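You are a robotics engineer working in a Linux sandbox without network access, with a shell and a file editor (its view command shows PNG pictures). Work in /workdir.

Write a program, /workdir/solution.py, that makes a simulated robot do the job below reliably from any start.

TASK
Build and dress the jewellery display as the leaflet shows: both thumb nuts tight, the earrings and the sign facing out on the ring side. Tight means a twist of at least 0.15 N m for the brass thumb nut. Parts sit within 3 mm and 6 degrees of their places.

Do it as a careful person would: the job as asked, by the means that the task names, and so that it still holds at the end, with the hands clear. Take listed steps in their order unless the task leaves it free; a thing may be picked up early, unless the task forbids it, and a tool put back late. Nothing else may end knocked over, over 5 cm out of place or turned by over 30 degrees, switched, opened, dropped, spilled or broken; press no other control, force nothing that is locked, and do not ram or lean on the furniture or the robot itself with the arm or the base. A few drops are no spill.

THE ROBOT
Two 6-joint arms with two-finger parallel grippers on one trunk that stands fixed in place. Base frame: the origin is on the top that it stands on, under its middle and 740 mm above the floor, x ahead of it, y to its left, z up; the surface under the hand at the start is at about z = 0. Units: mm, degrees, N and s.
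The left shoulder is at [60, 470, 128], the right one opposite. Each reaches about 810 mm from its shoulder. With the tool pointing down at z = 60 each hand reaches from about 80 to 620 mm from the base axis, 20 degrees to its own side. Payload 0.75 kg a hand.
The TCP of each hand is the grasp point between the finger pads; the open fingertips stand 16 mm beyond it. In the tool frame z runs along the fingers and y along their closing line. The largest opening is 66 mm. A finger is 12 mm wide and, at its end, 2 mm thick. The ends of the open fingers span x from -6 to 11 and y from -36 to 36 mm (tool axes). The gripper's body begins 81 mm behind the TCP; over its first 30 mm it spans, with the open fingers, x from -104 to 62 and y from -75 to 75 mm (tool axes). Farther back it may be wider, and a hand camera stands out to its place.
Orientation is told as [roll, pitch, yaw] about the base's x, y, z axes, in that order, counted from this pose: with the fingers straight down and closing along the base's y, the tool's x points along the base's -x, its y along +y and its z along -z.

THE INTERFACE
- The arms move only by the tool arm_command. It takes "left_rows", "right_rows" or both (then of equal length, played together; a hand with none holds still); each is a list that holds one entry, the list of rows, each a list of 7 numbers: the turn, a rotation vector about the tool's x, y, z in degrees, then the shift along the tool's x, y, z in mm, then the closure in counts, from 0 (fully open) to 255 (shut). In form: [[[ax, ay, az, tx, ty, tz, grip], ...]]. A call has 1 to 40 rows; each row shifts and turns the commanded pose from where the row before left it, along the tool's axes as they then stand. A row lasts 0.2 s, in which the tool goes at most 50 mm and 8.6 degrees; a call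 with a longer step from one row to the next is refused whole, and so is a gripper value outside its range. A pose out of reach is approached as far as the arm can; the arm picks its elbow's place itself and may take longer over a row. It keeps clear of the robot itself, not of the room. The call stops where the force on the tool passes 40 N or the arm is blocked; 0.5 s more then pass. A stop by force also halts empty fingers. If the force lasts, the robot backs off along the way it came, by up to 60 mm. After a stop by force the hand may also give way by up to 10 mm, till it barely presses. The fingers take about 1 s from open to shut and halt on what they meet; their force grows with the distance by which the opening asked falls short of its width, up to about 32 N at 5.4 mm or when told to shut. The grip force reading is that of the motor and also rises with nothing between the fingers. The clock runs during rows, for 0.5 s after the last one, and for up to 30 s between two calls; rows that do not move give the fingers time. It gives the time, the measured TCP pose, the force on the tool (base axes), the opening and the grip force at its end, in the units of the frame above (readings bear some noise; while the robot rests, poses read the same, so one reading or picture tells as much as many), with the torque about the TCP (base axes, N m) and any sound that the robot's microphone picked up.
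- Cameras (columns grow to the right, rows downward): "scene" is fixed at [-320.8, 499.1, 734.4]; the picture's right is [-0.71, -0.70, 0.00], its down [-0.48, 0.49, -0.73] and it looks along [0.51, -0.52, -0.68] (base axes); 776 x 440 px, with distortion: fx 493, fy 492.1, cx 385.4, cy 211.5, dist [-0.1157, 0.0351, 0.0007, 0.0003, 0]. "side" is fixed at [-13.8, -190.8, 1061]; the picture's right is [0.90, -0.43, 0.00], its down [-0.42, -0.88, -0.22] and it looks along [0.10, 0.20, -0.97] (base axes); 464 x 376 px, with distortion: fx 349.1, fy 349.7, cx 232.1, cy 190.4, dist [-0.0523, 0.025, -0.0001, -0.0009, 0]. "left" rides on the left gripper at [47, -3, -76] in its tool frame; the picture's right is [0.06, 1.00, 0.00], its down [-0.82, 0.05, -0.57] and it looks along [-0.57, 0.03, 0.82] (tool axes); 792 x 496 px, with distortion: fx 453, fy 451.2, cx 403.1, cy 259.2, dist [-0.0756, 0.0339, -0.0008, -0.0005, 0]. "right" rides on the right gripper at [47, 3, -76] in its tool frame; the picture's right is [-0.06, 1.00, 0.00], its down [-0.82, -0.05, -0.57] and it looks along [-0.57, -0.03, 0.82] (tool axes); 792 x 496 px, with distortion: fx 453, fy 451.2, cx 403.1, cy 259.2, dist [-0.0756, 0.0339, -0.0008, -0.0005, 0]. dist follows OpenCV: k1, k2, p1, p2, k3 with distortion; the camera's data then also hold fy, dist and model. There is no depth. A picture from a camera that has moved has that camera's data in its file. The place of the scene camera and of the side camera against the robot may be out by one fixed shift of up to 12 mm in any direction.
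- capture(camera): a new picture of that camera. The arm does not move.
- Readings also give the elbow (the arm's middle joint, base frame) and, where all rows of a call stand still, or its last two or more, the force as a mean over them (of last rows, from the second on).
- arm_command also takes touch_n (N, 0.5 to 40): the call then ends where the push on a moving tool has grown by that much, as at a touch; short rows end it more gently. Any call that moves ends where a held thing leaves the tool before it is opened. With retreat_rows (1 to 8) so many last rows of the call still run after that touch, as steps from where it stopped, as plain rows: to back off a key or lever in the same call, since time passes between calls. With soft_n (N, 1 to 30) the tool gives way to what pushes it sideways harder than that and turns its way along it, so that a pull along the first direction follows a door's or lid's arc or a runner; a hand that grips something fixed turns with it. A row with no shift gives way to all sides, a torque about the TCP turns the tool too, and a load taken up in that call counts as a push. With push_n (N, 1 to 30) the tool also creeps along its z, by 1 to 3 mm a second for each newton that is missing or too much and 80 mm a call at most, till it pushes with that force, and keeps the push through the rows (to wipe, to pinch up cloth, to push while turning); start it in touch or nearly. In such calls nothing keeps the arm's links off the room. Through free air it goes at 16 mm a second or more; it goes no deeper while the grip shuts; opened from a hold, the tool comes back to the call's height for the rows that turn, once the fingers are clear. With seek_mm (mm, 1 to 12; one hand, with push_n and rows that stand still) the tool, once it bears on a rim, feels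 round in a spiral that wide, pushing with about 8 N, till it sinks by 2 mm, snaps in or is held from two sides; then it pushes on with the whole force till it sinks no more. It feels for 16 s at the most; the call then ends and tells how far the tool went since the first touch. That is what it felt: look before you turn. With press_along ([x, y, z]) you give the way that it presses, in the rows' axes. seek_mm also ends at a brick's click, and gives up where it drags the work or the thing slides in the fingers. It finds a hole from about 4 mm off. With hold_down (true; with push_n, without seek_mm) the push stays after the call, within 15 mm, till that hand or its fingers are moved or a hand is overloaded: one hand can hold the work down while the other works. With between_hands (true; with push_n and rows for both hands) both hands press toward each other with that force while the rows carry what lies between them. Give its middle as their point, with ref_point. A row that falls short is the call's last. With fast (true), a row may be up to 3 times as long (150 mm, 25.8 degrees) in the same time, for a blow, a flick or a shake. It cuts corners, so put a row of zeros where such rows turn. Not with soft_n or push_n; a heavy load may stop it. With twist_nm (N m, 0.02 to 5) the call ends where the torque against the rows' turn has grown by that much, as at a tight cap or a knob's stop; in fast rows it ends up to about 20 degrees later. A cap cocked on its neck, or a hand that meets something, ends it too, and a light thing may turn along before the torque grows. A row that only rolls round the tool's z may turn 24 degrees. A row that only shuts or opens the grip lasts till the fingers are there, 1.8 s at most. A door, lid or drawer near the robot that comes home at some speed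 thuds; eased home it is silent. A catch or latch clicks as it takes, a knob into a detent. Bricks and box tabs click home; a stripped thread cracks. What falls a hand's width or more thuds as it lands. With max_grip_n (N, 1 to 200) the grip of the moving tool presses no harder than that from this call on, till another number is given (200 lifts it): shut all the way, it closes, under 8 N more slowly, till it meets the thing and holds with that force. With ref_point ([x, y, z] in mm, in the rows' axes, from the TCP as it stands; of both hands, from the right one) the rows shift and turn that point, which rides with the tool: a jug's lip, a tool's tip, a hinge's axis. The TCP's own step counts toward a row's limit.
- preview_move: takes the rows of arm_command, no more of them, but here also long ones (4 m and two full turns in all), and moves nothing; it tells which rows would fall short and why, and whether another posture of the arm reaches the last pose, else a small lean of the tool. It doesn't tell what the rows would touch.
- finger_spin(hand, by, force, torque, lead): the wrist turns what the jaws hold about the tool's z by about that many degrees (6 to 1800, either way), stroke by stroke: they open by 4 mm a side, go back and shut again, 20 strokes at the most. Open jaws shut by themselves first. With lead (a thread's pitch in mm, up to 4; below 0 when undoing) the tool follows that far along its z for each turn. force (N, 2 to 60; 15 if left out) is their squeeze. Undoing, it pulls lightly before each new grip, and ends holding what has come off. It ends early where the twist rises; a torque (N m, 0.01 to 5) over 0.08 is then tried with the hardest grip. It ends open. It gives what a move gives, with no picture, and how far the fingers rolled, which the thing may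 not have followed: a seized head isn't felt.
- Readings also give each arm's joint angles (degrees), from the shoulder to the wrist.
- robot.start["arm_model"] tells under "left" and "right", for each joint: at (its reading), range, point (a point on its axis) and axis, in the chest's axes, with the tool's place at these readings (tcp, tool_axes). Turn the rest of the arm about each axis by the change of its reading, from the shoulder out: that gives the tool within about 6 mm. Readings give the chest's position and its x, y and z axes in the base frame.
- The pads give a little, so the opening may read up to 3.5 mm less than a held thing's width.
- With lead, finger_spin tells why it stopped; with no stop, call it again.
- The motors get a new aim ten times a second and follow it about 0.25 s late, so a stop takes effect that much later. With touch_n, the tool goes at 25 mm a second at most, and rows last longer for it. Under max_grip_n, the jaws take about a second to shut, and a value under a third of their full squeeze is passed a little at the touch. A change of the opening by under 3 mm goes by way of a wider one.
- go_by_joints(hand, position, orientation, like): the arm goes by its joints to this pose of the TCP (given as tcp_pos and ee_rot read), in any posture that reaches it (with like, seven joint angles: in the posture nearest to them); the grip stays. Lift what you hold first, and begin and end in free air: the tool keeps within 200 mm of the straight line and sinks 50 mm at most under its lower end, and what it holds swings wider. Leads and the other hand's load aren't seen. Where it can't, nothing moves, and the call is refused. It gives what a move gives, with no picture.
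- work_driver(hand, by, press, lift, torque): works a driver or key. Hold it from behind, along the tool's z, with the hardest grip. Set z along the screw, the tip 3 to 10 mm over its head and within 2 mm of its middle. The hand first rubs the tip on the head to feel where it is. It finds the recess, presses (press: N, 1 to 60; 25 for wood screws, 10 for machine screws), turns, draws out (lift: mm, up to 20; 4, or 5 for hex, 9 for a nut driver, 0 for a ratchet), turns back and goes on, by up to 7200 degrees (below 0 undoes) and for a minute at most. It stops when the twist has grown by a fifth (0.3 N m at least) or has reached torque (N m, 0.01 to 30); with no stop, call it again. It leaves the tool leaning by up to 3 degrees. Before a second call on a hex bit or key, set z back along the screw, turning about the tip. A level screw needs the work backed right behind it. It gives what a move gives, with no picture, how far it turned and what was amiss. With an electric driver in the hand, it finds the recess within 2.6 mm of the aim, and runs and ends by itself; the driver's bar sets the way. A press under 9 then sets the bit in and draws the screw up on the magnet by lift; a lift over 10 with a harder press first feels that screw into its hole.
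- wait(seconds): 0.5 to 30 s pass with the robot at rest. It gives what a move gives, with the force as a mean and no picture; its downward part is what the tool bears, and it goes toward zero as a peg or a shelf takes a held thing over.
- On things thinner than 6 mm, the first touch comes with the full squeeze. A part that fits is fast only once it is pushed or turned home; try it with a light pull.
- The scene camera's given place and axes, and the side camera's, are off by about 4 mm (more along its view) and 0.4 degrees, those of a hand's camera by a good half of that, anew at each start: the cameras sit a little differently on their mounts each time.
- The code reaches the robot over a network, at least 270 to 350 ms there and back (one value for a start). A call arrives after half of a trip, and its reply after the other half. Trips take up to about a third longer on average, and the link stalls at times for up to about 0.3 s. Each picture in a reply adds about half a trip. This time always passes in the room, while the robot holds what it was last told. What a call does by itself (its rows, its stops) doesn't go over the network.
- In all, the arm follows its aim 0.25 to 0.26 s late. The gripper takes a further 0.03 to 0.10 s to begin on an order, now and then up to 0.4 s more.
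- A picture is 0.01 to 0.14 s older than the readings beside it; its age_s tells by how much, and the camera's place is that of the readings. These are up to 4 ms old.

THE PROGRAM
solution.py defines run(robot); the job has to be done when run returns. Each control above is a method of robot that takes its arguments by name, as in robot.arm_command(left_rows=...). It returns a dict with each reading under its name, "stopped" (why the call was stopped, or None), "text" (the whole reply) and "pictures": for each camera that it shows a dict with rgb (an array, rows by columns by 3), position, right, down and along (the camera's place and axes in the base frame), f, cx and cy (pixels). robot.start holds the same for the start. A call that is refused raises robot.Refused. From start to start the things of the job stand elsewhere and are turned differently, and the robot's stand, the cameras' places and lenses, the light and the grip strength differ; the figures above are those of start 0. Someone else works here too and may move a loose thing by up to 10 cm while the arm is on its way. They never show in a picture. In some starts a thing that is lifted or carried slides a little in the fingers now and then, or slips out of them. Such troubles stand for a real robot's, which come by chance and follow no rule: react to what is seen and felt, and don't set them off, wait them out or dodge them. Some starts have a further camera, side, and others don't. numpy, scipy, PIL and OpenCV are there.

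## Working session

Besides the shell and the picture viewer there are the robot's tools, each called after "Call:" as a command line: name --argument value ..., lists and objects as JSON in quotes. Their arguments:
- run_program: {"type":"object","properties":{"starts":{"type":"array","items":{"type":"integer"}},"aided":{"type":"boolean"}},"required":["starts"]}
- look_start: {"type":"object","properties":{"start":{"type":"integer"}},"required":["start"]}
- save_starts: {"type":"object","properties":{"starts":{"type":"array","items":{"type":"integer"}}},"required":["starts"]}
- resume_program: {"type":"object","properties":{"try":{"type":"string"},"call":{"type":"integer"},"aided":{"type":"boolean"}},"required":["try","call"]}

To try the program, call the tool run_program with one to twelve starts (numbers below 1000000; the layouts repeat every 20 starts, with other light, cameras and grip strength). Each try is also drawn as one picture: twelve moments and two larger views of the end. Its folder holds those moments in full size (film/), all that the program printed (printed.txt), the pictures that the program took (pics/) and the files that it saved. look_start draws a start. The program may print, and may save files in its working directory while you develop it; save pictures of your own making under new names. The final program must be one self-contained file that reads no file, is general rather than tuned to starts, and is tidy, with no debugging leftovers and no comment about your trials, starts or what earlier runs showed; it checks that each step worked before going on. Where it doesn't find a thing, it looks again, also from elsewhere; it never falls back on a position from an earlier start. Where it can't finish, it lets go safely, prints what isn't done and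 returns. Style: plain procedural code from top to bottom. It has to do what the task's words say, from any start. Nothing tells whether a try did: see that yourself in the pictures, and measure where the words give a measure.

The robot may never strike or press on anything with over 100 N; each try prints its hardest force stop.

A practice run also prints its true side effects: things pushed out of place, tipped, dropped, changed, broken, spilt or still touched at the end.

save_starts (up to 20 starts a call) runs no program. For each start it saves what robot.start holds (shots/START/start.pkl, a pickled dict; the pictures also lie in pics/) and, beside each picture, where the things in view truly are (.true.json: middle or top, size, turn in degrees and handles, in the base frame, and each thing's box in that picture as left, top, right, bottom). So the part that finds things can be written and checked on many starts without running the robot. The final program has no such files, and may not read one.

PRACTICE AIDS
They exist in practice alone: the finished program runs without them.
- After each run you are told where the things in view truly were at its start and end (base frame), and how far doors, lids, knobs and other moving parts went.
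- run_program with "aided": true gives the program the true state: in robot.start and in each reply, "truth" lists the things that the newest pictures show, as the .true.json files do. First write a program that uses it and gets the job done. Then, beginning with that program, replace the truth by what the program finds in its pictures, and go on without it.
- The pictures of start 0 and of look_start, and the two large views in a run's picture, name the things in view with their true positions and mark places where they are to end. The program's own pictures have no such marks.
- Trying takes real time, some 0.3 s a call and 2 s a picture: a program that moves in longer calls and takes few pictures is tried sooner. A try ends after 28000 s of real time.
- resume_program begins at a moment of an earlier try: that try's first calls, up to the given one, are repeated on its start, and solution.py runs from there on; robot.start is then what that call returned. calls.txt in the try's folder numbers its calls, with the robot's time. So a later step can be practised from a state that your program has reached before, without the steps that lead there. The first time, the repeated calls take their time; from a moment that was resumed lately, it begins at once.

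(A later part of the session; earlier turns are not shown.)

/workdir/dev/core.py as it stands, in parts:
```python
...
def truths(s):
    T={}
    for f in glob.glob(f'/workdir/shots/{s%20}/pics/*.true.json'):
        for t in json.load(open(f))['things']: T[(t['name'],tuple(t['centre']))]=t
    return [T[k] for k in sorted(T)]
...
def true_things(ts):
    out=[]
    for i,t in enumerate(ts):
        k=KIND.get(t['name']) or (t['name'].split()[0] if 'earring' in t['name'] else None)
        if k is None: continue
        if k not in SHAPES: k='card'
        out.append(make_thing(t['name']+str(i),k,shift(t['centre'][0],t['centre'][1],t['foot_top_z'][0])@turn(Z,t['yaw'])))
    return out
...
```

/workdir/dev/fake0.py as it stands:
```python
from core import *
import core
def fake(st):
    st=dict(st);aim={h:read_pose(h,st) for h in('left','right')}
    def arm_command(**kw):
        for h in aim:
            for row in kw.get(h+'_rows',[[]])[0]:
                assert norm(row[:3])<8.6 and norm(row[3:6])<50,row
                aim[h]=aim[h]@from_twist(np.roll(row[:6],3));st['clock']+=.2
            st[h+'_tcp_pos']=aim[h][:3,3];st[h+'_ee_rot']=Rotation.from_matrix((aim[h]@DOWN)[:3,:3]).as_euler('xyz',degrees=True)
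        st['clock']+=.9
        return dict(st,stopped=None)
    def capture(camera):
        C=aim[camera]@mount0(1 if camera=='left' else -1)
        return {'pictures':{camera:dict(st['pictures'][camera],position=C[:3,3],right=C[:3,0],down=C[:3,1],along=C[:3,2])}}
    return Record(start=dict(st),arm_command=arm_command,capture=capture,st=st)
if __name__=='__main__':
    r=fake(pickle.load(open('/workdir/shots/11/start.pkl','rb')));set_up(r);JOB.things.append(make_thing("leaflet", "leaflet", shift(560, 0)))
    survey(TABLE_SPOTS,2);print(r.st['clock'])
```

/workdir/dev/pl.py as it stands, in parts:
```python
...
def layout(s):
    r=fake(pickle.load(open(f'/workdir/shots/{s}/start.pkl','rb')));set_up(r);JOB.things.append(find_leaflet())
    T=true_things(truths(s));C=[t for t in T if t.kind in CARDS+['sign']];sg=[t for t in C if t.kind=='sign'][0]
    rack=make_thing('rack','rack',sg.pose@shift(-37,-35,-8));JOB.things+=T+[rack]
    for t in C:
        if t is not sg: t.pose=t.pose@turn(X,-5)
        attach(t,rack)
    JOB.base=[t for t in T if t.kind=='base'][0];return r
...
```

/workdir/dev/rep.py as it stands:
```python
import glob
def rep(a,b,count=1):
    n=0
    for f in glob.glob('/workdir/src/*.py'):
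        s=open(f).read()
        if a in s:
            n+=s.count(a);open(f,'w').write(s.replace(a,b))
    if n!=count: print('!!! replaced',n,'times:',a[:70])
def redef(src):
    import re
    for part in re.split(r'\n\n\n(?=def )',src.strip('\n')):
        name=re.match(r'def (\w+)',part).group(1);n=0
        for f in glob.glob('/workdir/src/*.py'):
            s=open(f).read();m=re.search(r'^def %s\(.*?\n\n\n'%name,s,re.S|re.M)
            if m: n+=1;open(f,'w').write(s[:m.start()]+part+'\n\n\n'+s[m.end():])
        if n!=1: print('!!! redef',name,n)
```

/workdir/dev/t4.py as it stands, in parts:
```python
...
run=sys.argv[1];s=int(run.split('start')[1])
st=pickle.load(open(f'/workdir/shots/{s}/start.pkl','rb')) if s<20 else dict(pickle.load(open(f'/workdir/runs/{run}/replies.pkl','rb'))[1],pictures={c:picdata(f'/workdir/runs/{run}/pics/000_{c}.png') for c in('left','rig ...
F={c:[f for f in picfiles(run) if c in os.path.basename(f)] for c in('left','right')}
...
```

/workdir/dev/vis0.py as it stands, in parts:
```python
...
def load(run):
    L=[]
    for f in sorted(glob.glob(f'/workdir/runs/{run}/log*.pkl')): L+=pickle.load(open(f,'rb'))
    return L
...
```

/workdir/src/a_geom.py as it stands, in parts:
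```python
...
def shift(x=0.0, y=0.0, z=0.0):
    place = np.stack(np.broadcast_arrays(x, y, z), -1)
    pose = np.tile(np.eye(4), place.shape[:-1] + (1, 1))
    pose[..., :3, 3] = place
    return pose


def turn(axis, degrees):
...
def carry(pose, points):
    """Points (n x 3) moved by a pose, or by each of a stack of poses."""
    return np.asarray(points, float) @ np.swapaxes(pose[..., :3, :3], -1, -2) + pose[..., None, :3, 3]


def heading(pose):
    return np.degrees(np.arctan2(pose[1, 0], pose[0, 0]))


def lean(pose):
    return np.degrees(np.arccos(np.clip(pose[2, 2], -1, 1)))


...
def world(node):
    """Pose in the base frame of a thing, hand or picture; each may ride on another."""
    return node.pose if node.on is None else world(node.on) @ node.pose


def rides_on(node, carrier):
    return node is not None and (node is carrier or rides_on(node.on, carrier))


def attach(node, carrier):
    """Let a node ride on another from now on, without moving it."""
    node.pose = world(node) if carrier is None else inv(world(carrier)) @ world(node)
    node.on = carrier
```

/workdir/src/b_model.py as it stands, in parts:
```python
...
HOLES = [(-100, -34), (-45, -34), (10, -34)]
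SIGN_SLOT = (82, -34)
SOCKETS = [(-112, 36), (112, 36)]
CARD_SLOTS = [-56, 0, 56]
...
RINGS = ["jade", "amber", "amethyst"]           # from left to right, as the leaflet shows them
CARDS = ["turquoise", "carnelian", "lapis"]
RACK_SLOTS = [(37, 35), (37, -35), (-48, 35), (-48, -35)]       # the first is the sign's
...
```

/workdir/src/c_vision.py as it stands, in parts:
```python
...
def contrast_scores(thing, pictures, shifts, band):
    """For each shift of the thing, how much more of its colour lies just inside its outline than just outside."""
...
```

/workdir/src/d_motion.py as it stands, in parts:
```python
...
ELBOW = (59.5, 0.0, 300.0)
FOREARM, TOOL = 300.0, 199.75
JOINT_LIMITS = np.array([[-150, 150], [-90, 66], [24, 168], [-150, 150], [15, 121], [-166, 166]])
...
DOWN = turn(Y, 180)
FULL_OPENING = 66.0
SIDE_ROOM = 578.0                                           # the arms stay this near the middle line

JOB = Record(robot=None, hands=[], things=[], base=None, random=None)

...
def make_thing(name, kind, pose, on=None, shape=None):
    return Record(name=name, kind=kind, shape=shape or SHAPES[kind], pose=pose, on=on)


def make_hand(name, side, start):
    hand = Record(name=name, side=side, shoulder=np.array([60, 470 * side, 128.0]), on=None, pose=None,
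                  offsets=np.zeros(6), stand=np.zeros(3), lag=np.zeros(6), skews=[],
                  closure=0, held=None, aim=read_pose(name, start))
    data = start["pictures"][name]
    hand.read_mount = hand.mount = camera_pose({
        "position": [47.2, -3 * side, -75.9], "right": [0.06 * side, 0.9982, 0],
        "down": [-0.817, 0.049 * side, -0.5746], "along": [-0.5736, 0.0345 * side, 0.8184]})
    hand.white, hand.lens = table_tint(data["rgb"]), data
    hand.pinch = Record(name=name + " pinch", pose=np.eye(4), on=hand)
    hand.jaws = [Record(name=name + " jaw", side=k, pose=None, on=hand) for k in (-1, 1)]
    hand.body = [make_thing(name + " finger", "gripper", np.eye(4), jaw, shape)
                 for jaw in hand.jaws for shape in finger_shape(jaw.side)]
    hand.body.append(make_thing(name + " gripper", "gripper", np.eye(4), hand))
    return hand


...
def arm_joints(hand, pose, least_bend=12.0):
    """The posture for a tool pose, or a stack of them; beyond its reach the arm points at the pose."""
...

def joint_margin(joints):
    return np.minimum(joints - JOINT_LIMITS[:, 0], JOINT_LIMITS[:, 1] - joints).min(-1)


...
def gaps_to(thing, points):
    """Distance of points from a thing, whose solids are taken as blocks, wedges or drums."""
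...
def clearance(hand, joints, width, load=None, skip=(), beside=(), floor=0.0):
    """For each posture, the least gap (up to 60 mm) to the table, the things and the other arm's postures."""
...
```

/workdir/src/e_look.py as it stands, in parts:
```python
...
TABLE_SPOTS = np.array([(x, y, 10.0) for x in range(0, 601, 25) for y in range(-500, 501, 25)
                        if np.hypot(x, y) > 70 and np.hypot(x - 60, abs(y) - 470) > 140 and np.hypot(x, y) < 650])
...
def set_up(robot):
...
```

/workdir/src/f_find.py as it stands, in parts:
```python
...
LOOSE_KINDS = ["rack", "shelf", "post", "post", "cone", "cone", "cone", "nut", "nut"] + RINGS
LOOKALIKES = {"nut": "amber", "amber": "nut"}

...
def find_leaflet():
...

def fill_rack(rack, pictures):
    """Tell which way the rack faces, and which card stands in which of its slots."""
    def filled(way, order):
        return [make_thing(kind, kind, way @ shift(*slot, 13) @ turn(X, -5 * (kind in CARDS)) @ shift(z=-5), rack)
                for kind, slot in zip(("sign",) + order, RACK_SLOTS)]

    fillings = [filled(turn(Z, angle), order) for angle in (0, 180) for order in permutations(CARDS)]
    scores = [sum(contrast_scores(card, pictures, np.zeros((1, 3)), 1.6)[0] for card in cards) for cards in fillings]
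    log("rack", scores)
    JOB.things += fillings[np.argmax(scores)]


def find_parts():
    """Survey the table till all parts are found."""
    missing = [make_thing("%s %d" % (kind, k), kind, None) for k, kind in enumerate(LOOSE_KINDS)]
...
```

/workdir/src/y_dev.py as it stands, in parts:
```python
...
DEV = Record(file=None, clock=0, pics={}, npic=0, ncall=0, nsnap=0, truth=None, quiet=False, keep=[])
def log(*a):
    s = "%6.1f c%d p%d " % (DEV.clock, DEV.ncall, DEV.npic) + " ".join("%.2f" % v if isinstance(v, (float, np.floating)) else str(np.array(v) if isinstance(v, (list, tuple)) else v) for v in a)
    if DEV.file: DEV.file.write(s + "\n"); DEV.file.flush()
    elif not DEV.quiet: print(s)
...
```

```bash
cd /workdir/dev; cat > pl3.py <<'E'
from pl import *
for s in range(20):
    layout(s);L=[t for t in JOB.things if t.on is None];o=[]
    for i,a in enumerate(L):
        for b in L[:i]:
            g=min(gaps_to(a,carry(world(b),b.shape.points)).min(),gaps_to(b,carry(world(a),a.shape.points)).min())
            o.append((round(g),a.kind,b.kind))
    print(s,sorted(o)[:5])
E
python pl3.py; python - <<'E'
import pickle
st=pickle.load(open('/workdir/shots/0/start.pkl','rb'))
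print([(j['at'],j['range']) for j in st['arm_model']['left']['joints']] if 'joints' in st['arm_model']['left'] else st['arm_model']['left'])
E
```

```text
0 [(1, 'rack', 'arm foot'), (19, 'shelf', 'base'), (22, 'post', 'leaflet'), (23, 'post', 'base'), (27, 'nut', 'pole')]
1 [(19, 'post', 'base'), (26, 'jade', 'leaflet'), (35, 'jade', 'base'), (41, 'nut', 'leaflet'), (44, 'base', 'nut')]
2 [(25, 'amethyst', 'leaflet'), (26, 'rack', 'post'), (27, 'post', 'nut'), (32, 'rack', 'base'), (42, 'post', 'base')]
3 [(25, 'amethyst', 'leaflet'), (30, 'cone', 'leaflet'), (33, 'rack', 'post'), (37, 'cone', 'nut'), (40, 'cone', 'base')]
4 [(24, 'cone', 'base'), (26, 'base', 'nut'), (26, 'rack', 'post'), (29, 'nut', 'amethyst'), (31, 'rack', 'shelf')]
5 [(16, 'base', 'leaflet'), (27, 'cone', 'amethyst'), (27, 'nut', 'leaflet'), (28, 'shelf', 'cone'), (34, 'post', 'leaflet')]
6 [(21, 'rack', 'shelf'), (27, 'cone', 'leaflet'), (28, 'post', 'amber'), (30, 'cone', 'amethyst'), (31, 'cone', 'base')]
7 [(28, 'base', 'nut'), (34, 'rack', 'nut'), (36, 'cone', 'jade'), (40, 'base', 'leaflet'), (40, 'shelf', 'cone')]
8 [(27, 'nut', 'leaflet'), (27, 'shelf', 'base'), (31, 'shelf', 'jade'), (32, 'cone', 'base'), (32, 'post', 'cone')]
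9 [(19, 'base', 'nut'), (23, 'nut', 'leaflet'), (38, 'cone', 'amber'), (41, 'rack', 'post'), (48, 'base', 'nut')]
10 [(29, 'post', 'amber'), (31, 'post', 'base'), (35, 'cone', 'jade'), (38, 'base', 'leaflet'), (39, 'cone', 'base')]
11 [(23, 'post', 'base'), (24, 'shelf', 'cone'), (25, 'base', 'leaflet'), (28, 'cone', 'amber'), (31, 'shelf', 'cone')]
12 [(24, 'cone', 'base'), (26, 'cone', 'nut'), (28, 'post', 'base'), (41, 'cone', 'amber'), (44, 'cone', 'amber')]
13 [(19, 'rack', 'post'), (30, 'rack', 'base'), (31, 'cone', 'base'), (31, 'cone', 'cone'), (36, 'post', 'cone')]
14 [(23, 'shelf', 'base'), (25, 'cone', 'pole'), (26, 'shelf', 'cone'), (30, 'post', 'leaflet'), (43, 'cone', 'base')]
15 [(18, 'post', 'base'), (21, 'base', 'amethyst'), (23, 'shelf', 'base'), (27, 'amethyst', 'leaflet'), (34, 'cone', 'cone')]
16 [(21, 'shelf', 'base'), (27, 'post', 'cone'), (35, 'shelf', 'nut'), (36, 'shelf', 'amethyst'), (40, 'post', 'amber')]
17 [(28, 'post', 'base'), (29, 'base', 'leaflet'), (40, 'post', 'amber'), (41, 'nut', 'amber'), (51, 'post', 'shelf')]
18 [(27, 'post', 'amethyst'), (30, 'post', 'base'), (35, 'base', 'nut'), (37, 'shelf', 'nut'), (43, 'post', 'nut')]
19 [(29, 'base', 'nut'), (37, 'cone', 'amber'), (41, 'rack', 'shelf'), (47, 'rack', 'post'), (54, 'nut', 'amethyst')]
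{'at': [42.31, 13.97, 0.0, 73.92, 0.01, 93.4, 41.92], 'range': [[-175.0, 175.0], [-104.0, 70.0], [0.0, 0.0], [2.0, 178.0], [-175.0, 175.0], [-105.0, 126.0], [-175.0, 175.0]], 'point': [[60.0, 470.0, -48.0], [60.0, 470.0, 0.0], [60.0, 470.0, 0.0], [156.3, 382.3, 276.8], [304.1, 247.8, 284.1], [378.0, 180.5, 287.8], [376.2, 182.1, 183.1]], 'axis': [[0.0, 0.0, -1.0], [0.6732, 0.7395, 0.0], [0.0, 0.0, 0.0], [0.6732, 0.7395, 0.0], [-0.739, 0.6727, -0.0368], [0.6732, 0.7395, -0.0002], [0.0168, -0.015, 0.9997]], 'slides': [False, False, False, False, False, False, False], 'tcp': [374.7, 183.5, 88.1], 'tool_axes': [[-0.9999, 0.006, 0.0161], [0.0062, 0.9999, 0.0149], [-0.016, 0.015, -0.9998]]}
```

```bash
cd /workdir; cp -r src /tmp/src_old; cat > src/g_handle.py <<'E'
# ---------------------------------------------------------------------------
# Choosing grips
# ---------------------------------------------------------------------------

def make_hold(width, height, symmetry, half=0):
    """A part's width between the fingers, the height of the pinch, the turn that leaves it alike, its half length."""
    return Record(width=width, height=height, turns=turn(Z, np.arange(0.0, 360, symmetry)),
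                  sides=(0, 180) if symmetry == 360 else (0,), ends=[[-half, 0, 0], [half, 0, 0]])


HOLDS = {
    "cone": make_hold(16, 22, 15), "sign": make_hold(3, 33, 360, 35), "post": make_hold(20, 55, 90, 10),
    "shelf": make_hold(36, 6.5, 180, 112), "nut": make_hold(25, 6, 15),
    **{stone: make_hold(24.6, 5, 15) for stone in RINGS}, **{stone: make_hold(1.6, 55, 360, 23) for stone in CARDS},
}
PADS = [PINCH[:3, 3]]
TILTS = range(-48, 49, 6)


def grip_on(kind, side=0, tilt=0):
    """A tool pose, in a part's frame, by which the part can be held."""
    return shift(z=HOLDS[kind].height) @ turn(Z, side) @ turn(Y, tilt) @ DOWN @ inv(PINCH)


def standoff(part):
    """How far the tool backs off till the fingers are clear of the part."""
    return part.shape.corners[:, 2].max() - HOLDS[part.kind].height + 35 + 25 * (part.kind in RINGS)


def carriers(node):
    return [thing for thing in JOB.things if rides_on(node.on, thing)]


def place_of(part):
    return part.on or make_seat(None, part.pose, 0)


def best_way(hand, grip, part, seat):
    """How awkward it is to take or leave a part at a seat with this grip, with the best turn and opening for it."""
    hold, way = HOLDS[part.kind], Record(hand=hand, grip=grip, seat=seat, cost=np.inf)
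    poses = world(seat) @ hold.turns @ grip
    joints = arm_joints(hand, np.array([poses, shift(z=seat.depth + 8) @ poses,
                                        within_reach(hand, poses @ shift(z=-standoff(part)))]))
    margin = joint_margin(joints).min(0)
    able = np.flatnonzero((margin > 2) & (np.ptp(joints, axis=0).max(1) < 50))
    for spare in (24, 10) if len(able) else ():
        opening, posture = hold.width + spare, joints[0, able]
        room = clearance(hand, posture, opening, skip=[part, *carriers(seat)], floor=-20).clip(0.1, 30)
        gaps = clearance(hand, joints[:, able].reshape(-1, 6), opening, skip=[part]).reshape(3, -1).min(0)
        costs = 40 / margin[able] + 60 / room + 120 / spare + (posture[:, 3] / 50) ** 2
        costs[(gaps <= 0) | (room < 1.5)] = np.inf
        if costs.min() < way.cost:
            way.cost, way.turn, way.opening = costs.min(), hold.turns[able[costs.argmin()]], opening
    way.cost += ((180 - lean(grip)) / 20) ** 2
    return way


def ways_at(part, seat):
    return [best_way(hand, grip_on(part.kind, side, tilt), part, seat)
            for hand, side, tilt in product(JOB.hands, HOLDS[part.kind].sides, TILTS)]


def cost_of(moves):
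    return sum(way.cost for move in moves for way in move)


def best_move(takings, leavings):
    return min(zip(takings, leavings), key=lambda move: cost_of([move]))


def stations(part):
    """Free seats where a part can be left for a new grip: slots for cards, else open spots of the table."""
    if part.kind in JOB.slots:
        free = [slot for slot in JOB.slots[part.kind] if all(
            thing is part or norm((world(thing) - world(slot))[:3, 3]) > 4 for thing in JOB.things)]
        return [make_seat(slot.on, slot.pose @ turn(Z, angle), slot.depth) for slot in free for angle in (0, 180)]
    ends = np.linspace(*HOLDS[part.kind].ends, 7)
    poses = shift(*TABLE_SPOTS[:, :2].T) @ turn(Z, heading(JOB.base.pose))
    room = np.min([gaps_to(thing, carry(poses, ends)).min(1) for thing in JOB.things if thing is not part], 0)
    costs = norm(TABLE_SPOTS[:, :2] - [220, 0], axis=1) - 4 * room.clip(max=70)
    return [make_seat(None, poses[k], 0) for k in np.argsort(costs) if room[k] > 40][:24:3]


def plan_moves(part, seat):
    """The easiest moves, each a way to take the part and a way to leave it, that bring it to the seat."""
    takings, leavings = ways_at(part, place_of(part)), ways_at(part, seat)
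    plans = [[best_move(takings, leavings)]]
    if cost_of(plans[0]) > 70:
        for station in stations(part):
            between = ways_at(part, station)
            plans.append([best_move(takings, between), best_move(between, leavings)])
    return min(plans, key=cost_of)


E
cd dev; python - <<'E'
from rep import *
rep('''JOB = Record(robot=None, hands=[], things=[], base=None, random=None)''','''JOB = Record(robot=None, hands=[], things=[], slots={}, base=None, random=None)''')
rep('''FULL_OPENING = 66.0
''','''PINCH = shift(3.3, 0, 13)                                   # the spot between the pads that holds a part
FULL_OPENING = 66.0
''')
rep('''def make_hand(name''','''def make_seat(on, pose, depth):
    """A place for a part, on a thing or on the table, into which it sinks by that depth."""
    return Record(on=on, pose=pose, depth=depth)


def make_hand(name''')
rep('''name + " pinch", pose=np.eye(4)''','''name + " pinch", pose=PINCH''')
rep('''def joint_margin(''','''def within_reach(hand, pose):
    """The tool pose, or a stack of them, leant about the pinch by as much as the arm needs to reach it."""
    length = TOOL + PINCH[2, 3]
    x, y, z = np.moveaxis(carry(inv(pose @ PINCH), [hand.shoulder])[..., 0, :], -1, 0)
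    distance, bearing = norm([x, y, z], axis=0), np.degrees(np.arctan2(y, x))
    widest = np.arccos(np.clip((distance ** 2 + length ** 2 - WRIST_REACH ** 2) / (2 * distance * length), -1, 1))
    excess = np.degrees(np.arccos(-z / distance) - widest).clip(min=0)
    return pose @ PINCH @ turn(Z, bearing) @ turn(Y, -excess) @ turn(Z, -bearing) @ inv(PINCH)


def joint_margin(''')
rep('FOREARM, TOOL = 300.0, 199.75','FOREARM, TOOL, WRIST_REACH = 300.0, 199.75, 595.0')
redef('''
def fill_rack(rack, pictures):
    """Tell which way the rack faces, and which card stands in which of its slots."""
    def filled(way, order):
        return [make_thing(kind, kind, LEANS[kind in CARDS], make_seat(rack, way @ shift(*slot, 8), 10))
                for kind, slot in zip(("sign",) + order, RACK_SLOTS)]

    fillings = [filled(turn(Z, angle), order) for angle in (0, 180) for order in permutations(CARDS)]
    scores = [sum(contrast_scores(card, pictures, np.zeros((1, 3)), 1.6)[0] for card in cards) for cards in fillings]
    log("rack", scores)
    sign, *cards = fillings[np.argmax(scores)]
    JOB.things += [sign, *cards]
    JOB.slots = {"sign": [sign.on], **{card.kind: [card.on for card in cards] for card in cards}}
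''')
rep('''LOOKALIKES =''','''LEANS = shift(z=5) @ turn(X, np.array([0.0, -5.5, 5.5])) @ shift(z=-5)          # of a card in its slot
LOOKALIKES =''')
E
cat > pl.py <<'E'
from core import *
from fake0 import fake
DEV.quiet=True
def layout(s):
    r=fake(pickle.load(open(f'/workdir/shots/{s}/start.pkl','rb')));set_up(r);JOB.things.append(find_leaflet())
    T=true_things(truths(s));C=[t for t in T if t.kind in CARDS+['sign']];sg=[t for t in C if t.kind=='sign'][0]
    rack=make_thing('rack','rack',sg.pose@shift(-37,-35,-8));JOB.things+=T+[rack]
    for t in C:
        attach(t,rack);t.on=make_seat(rack,t.pose,10);t.pose=LEANS[int(t is not sg)]
    JOB.slots={'sign':[sg.on],**{k:[t.on for t in C if t is not sg] for k in CARDS}}
    JOB.base=[t for t in T if t.kind=='base'][0];return r
if __name__=='__main__':
  for s in map(int,sys.argv[1:]):
    layout(s);base=JOB.base;o=[];t0=time.time()
    def put(kind,seat):
        plans=[(plan_moves(p,seat),p) for p in JOB.things if p.kind==kind and not rides_on(p,base)]
        if not plans: o.append(kind[:3]+' ?');return make_thing('x',kind,np.eye(4),seat)
        plan,part=min(plans,key=lambda p:cost_of(p[0]))
        o.append('%s %s/%d'%(kind[:3],'>'.join('%s%d'%(a.hand.name[0],round(180-lean(a.grip))) for a,b in plan),cost_of(plan)) if cost_of(plan)<1e9 else kind[:3].upper()+' --')
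        part.on,part.pose=seat,np.eye(4);return part
    cones=[put("cone",make_seat(base,shift(*at,19),7)) for at in HOLES]
    for stone,cone in zip(RINGS,cones): put(stone,make_seat(cone,shift(z=12),42))
    put("sign",make_seat(base,shift(*SIGN_SLOT,16),10))
    posts=[put("post",make_seat(base,shift(*at,10),16)) for at in SOCKETS]
    sh=put('shelf',make_seat(base,shift(0,36,105),24))
    for p in posts: put('nut',make_seat(p,shift(z=117),2))
    S=[make_seat(sh,shift(x,0,6),10) for x in CARD_SLOTS]
    for k in CARDS: JOB.slots[k]+=S
    for k,x in zip(CARDS,S): put(k,x)
    print(s,' '.join(o),'%.0fs'%(time.time()-t0))
E
sed -i 's/LEANS\[kind in CARDS\]/LEANS[int(kind in CARDS)]/' ../src/f_find.py
export OMP_NUM_THREADS=1; python pl.py 0 1 2 3 4 5 6 7 8 9 > /tmp/o1 & python pl.py 10 11 12 13 14 15 16 17 18 19 > /tmp/o2; wait; cat /tmp/o1 /tmp/o2
```

```text
0 con l0/15 con l0/16 con l6/18 jad l0/16 amb l0/16 ame l18/21 sig r6/17 pos l6/16 pos r6/16 she r12/29 nut l24/25 nut r12/22 tur r36>l0/43 car r18/20 lap r42/35 21s
1 con l0/15 con l6/16 con l6/16 jad l12/21 amb l6/17 ame l6/17 sig r0/16 pos l6/16 pos r6/16 she l18/23 nut l6/20 nut r6/21 tur r24>l36/44 car r30/22 lap r24/19 16s
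2 con l0/15 con l0/16 con l18/18 jad l0/17 amb l6/17 ame r0/17 sig r0/16 pos l6/16 pos r0/16 she r6/17 nut l0/20 nut r6/22 tur r48/38 car r12/17 lap r12/17 19s
3 con l6/16 con l6/17 con l18/19 jad l6/16 amb l0/17 ame l12/20 sig r0/16 pos l6/16 pos r6/16 she r6/17 nut l6/21 nut r0/20 tur r18/19 car r12/17 lap r6/16 17s
4 con l6/16 con r6/16 con l18/20 jad l0/17 amb l12/18 ame l18/23 sig r0/16 pos l12/17 pos r0/16 she r6/17 nut l12/22 nut r0/20 tur r24/22 car r12/18 lap r6/17 17s
5 con l6/16 con l0/16 con l0/16 jad l6/17 amb l0/17 ame l6/17 sig r0/16 pos l6/16 pos r6/16 she l12/19 nut l0/20 nut r24/25 tur r36/30 car r24/21 lap r18/18 14s
6 con l6/16 con l6/16 con l6/17 jad l0/16 amb l12/25 ame l6/18 sig r0/16 pos l6/16 pos r6/16 she l24/21 nut l6/20 nut r6/21 tur r48/31 car r30/23 lap r18/20 14s
7 con l0/16 con l0/16 con l6/17 jad l12/19 amb l0/17 ame l6/18 sig r0/16 pos l6/16 pos r6/16 she l18/19 nut l18/22 nut r6/21 tur r42/28 car r30/22 lap r18/18 15s
8 con l6/16 con l6/16 con l12/19 jad l0/17 amb l0/17 ame l6/17 sig r0/16 pos l6/16 pos r6/16 she r12/21 nut l0/20 NUT -- tur r30/22 car r18/18 lap r12/17 29s
9 con l6/16 con r6/17 con l12/19 jad l18/21 amb l6/17 ame l12/19 sig r0/16 pos l12/17 pos r6/16 she r18/19 nut l12/22 NUT -- tur r6>r36/42 car r24/20 lap r12/17 28s
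10 con l6/16 con l12/17 con l18/21 jad l6/17 amb l18/21 ame r6/18 sig r0/16 pos l18/18 pos r6/16 she r18/19 nut l18/23 nut r6/20 tur r18>r36/43 car r24/20 lap r18/18 15s
11 con r12/18 con l18/19 con l12/18 jad l6>r6/36 amb l24/23 ame l12/22 sig r0>r36/56 pos r6/16 pos l6/16 she r12/18 nut r0/20 nut l0/20 tur r24/20 car r18/19 lap r24/22 21s
12 con l0/16 con l6/16 con l18/22 jad l6/17 amb l6/17 ame l12/19 sig r0/16 pos l6/17 pos r6/16 she r12/18 nut l6/21 nut r6/20 tur r6>r30/39 car r18/19 lap r12/17 18s
13 con l0/17 con l6/18 con l18/20 jad l6/17 amb l6/18 ame l18/21 sig r0/16 pos l6/17 pos r6/16 she r6/18 nut l12/21 nut r12/21 tur r24/20 car r18/18 lap r6/17 17s
14 con l0/16 con l12/17 con r24/20 jad l0/17 amb l12/18 ame l12/18 sig r0/17 pos l0/15 pos r6/16 she l0/32 nut l0/20 nut r6/21 tur r36/29 car r24/20 lap r36/27 18s
15 con l6/16 con l6/16 con l12/18 jad l6/18 amb l6/17 ame r0/20 sig r0/16 pos l6/16 pos r6/16 she r18/33 nut l12/21 nut r6/20 TUR -- car r18/21 lap r6/21 17s
16 con l0/15 con l6/16 con l12/19 jad l0/16 amb l12/20 ame r6/17 sig r0/16 pos l6/16 pos r6/16 she l12/30 nut l0/20 nut r0/20 tur r24/21 car r18/18 lap r6/16 16s
17 con l6/16 con l6/17 con l18/20 jad l6/17 amb l12/20 ame r6/18 sig r0/17 pos l12/17 pos r6/16 she r24/22 nut l12/22 nut r12/21 tur r24>r42/51 car r30/23 lap r24/22 16s
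18 con l6/16 con l6/16 con l12/17 jad l0/17 amb l6/17 ame l18/21 sig r0/16 pos l12/17 pos r6/16 she r24/24 nut l12/22 nut r12/22 tur r42/28 car r30/22 lap r18/19 14s
19 con l18/19 con l12/17 con l6/17 jad l24/23 amb l12/19 ame l0/17 sig r24/28 pos r6/16 pos l6/16 she l6/17 nut r0/23 nut l0/20 tur r18/18 car r12/19 lap r6>r24/40 17s
```

```bash
cd /workdir/dev; cat > pl2.py <<'E'
from pl import *
def why(part,seat):
    hold=HOLDS[part.kind]
    for hand in JOB.hands:
      for side in hold.sides:
        s=[]
        for tilt in TILTS:
            grip=grip_on(part.kind,side,tilt);poses=world(seat)@hold.turns@grip
            J=arm_joints(hand,np.array([poses,shift(z=seat.depth+8)@poses,within_reach(hand,poses@shift(z=-standoff(part)))]))
            m=np.minimum(J-JOINT_LIMITS[:,0],JOINT_LIMITS[:,1]-J).min(0);b=m.min(1).argmax();able=m.min(1)>2
            if not able.any(): s.append('j%d'%(m[b].argmin()+1))
            elif best_way(hand,grip,part,seat).cost<np.inf: s.append('.')
            else:
                g=clearance(hand,J[:,able].reshape(-1,6),hold.width+10,skip=[part]).reshape(3,-1);k=g.min(0).argmax();i=g[:,k].argmin();q=J[i,able][k]
                c={t.kind:clearance(hand,q,hold.width+10,skip=[u for u in JOB.things if u is not t])[0] for t in JOB.things if t is not part}
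                w=clearance(hand,q,hold.width+10,skip=JOB.things)[0]
                s.append('%s%d:%d'%('wall' if w<=g[i,k]+.01 else min(c,key=c.get)[:4],i,g[i,k]))
        print('  ',hand.name,side,' '.join(s))
def built(s):
    layout(s);base=JOB.base
    for k,poses in dict(cone=[shift(*a,19) for a in HOLES],sign=[shift(*SIGN_SLOT,16)],post=[shift(*a,10) for a in SOCKETS],shelf=[shift(0,36,105)],**{r:[shift(*a,31)] for r,a in zip(RINGS,HOLES)}).items():
        for t,p in zip([t for t in JOB.things if t.kind==k],poses): t.on,t.pose=base,p
if __name__=='__main__':
  for s,k in ((8,'nut'),(9,'nut'),(15,'turquoise')):
    built(s)
    for p in [t for t in JOB.things if t.kind==k][-1:]: print(s,k,world(p)[:3,3],heading(world(p)));why(p,place_of(p))
  why(p,make_seat(JOB.base,shift(-56,36,111),10))
E
python pl2.py
```

```text
8 nut [459.  51.   0.] -139.0
   left 0 shel1:-12 leaf0:-15 leaf0:-9 leaf0:-8 leaf0:0 shel0:0 shel0:-7 shel0:-15 shel0:-7 leaf0:-6 shel1:-5 leaf0:-13 shel1:-9 leaf0:-11 shel1:-15 leaf0:-10 wall0:-17
   right 0 shel2:-16 shel1:-18 shel1:-23 shel1:-24 shel1:-28 shel1:-25 j3 j3 j3 j3 j3 shel1:-33 shel1:-25 shel1:-20 shel2:-16 shel2:-16 leaf0:-22
9 nut [510.  54.   0.] -79.0
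   left 0 leaf0:-10 shel1:-6 leaf0:-12 shel1:-12 shel0:-21 shel1:-26 shel0:-22 j3 j3 shel1:-28 shel0:-27 shel1:-18 shel1:-9 shel1:-13 base0:-6 leaf0:-11 wall0:-17
   right 0 shel2:-24 shel2:-29 shel0:-32 shel0:-40 j3 j3 j3 j3 j3 j3 j3 j3 j3 shel2:-41 shel2:-29 shel2:-24 shel2:-24
15 turquoise [ 174.54 -281.88    8.02] -105.00000000000001
   left 0 j3 j3 j3 j3 j3 j3 j3 j3 j3 j3 j3 j3 j3 j3 j5 j5 j5
   left 180 j5 j5 j5 j3 j3 j3 j3 j3 j3 j3 j3 j3 j3 j3 j3 j3 j3
   right 0 j6 j6 j6 j6 j6 j6 j6 j6 wall2:-37 wall2:-56 wall2:-70 wall2:-80 wall2:-81 wall2:-72 wall1:-64 j3 j3
   right 180 j3 wall1:-55 wall1:-67 wall2:-75 wall2:-82 wall2:-78 wall2:-67 wall2:-51 wall2:-32 wall2:-11 . . . . . . .
   left 0 . . . . . . j3 j3 j3 j3 j3 j3 j5 j5 j5 j5 j5
   left 180 j5 j5 j5 j5 j5 j3 j3 j3 j3 j3 j3 . . . . . .
   right 0 j5 j5 j5 j5 j5 j3 j3 j3 j3 j3 j3 j3 j3 . . . .
   right 180 . . . . j3 j3 j3 j3 j3 j3 j3 j3 j5 j5 j5 j5 j5
```

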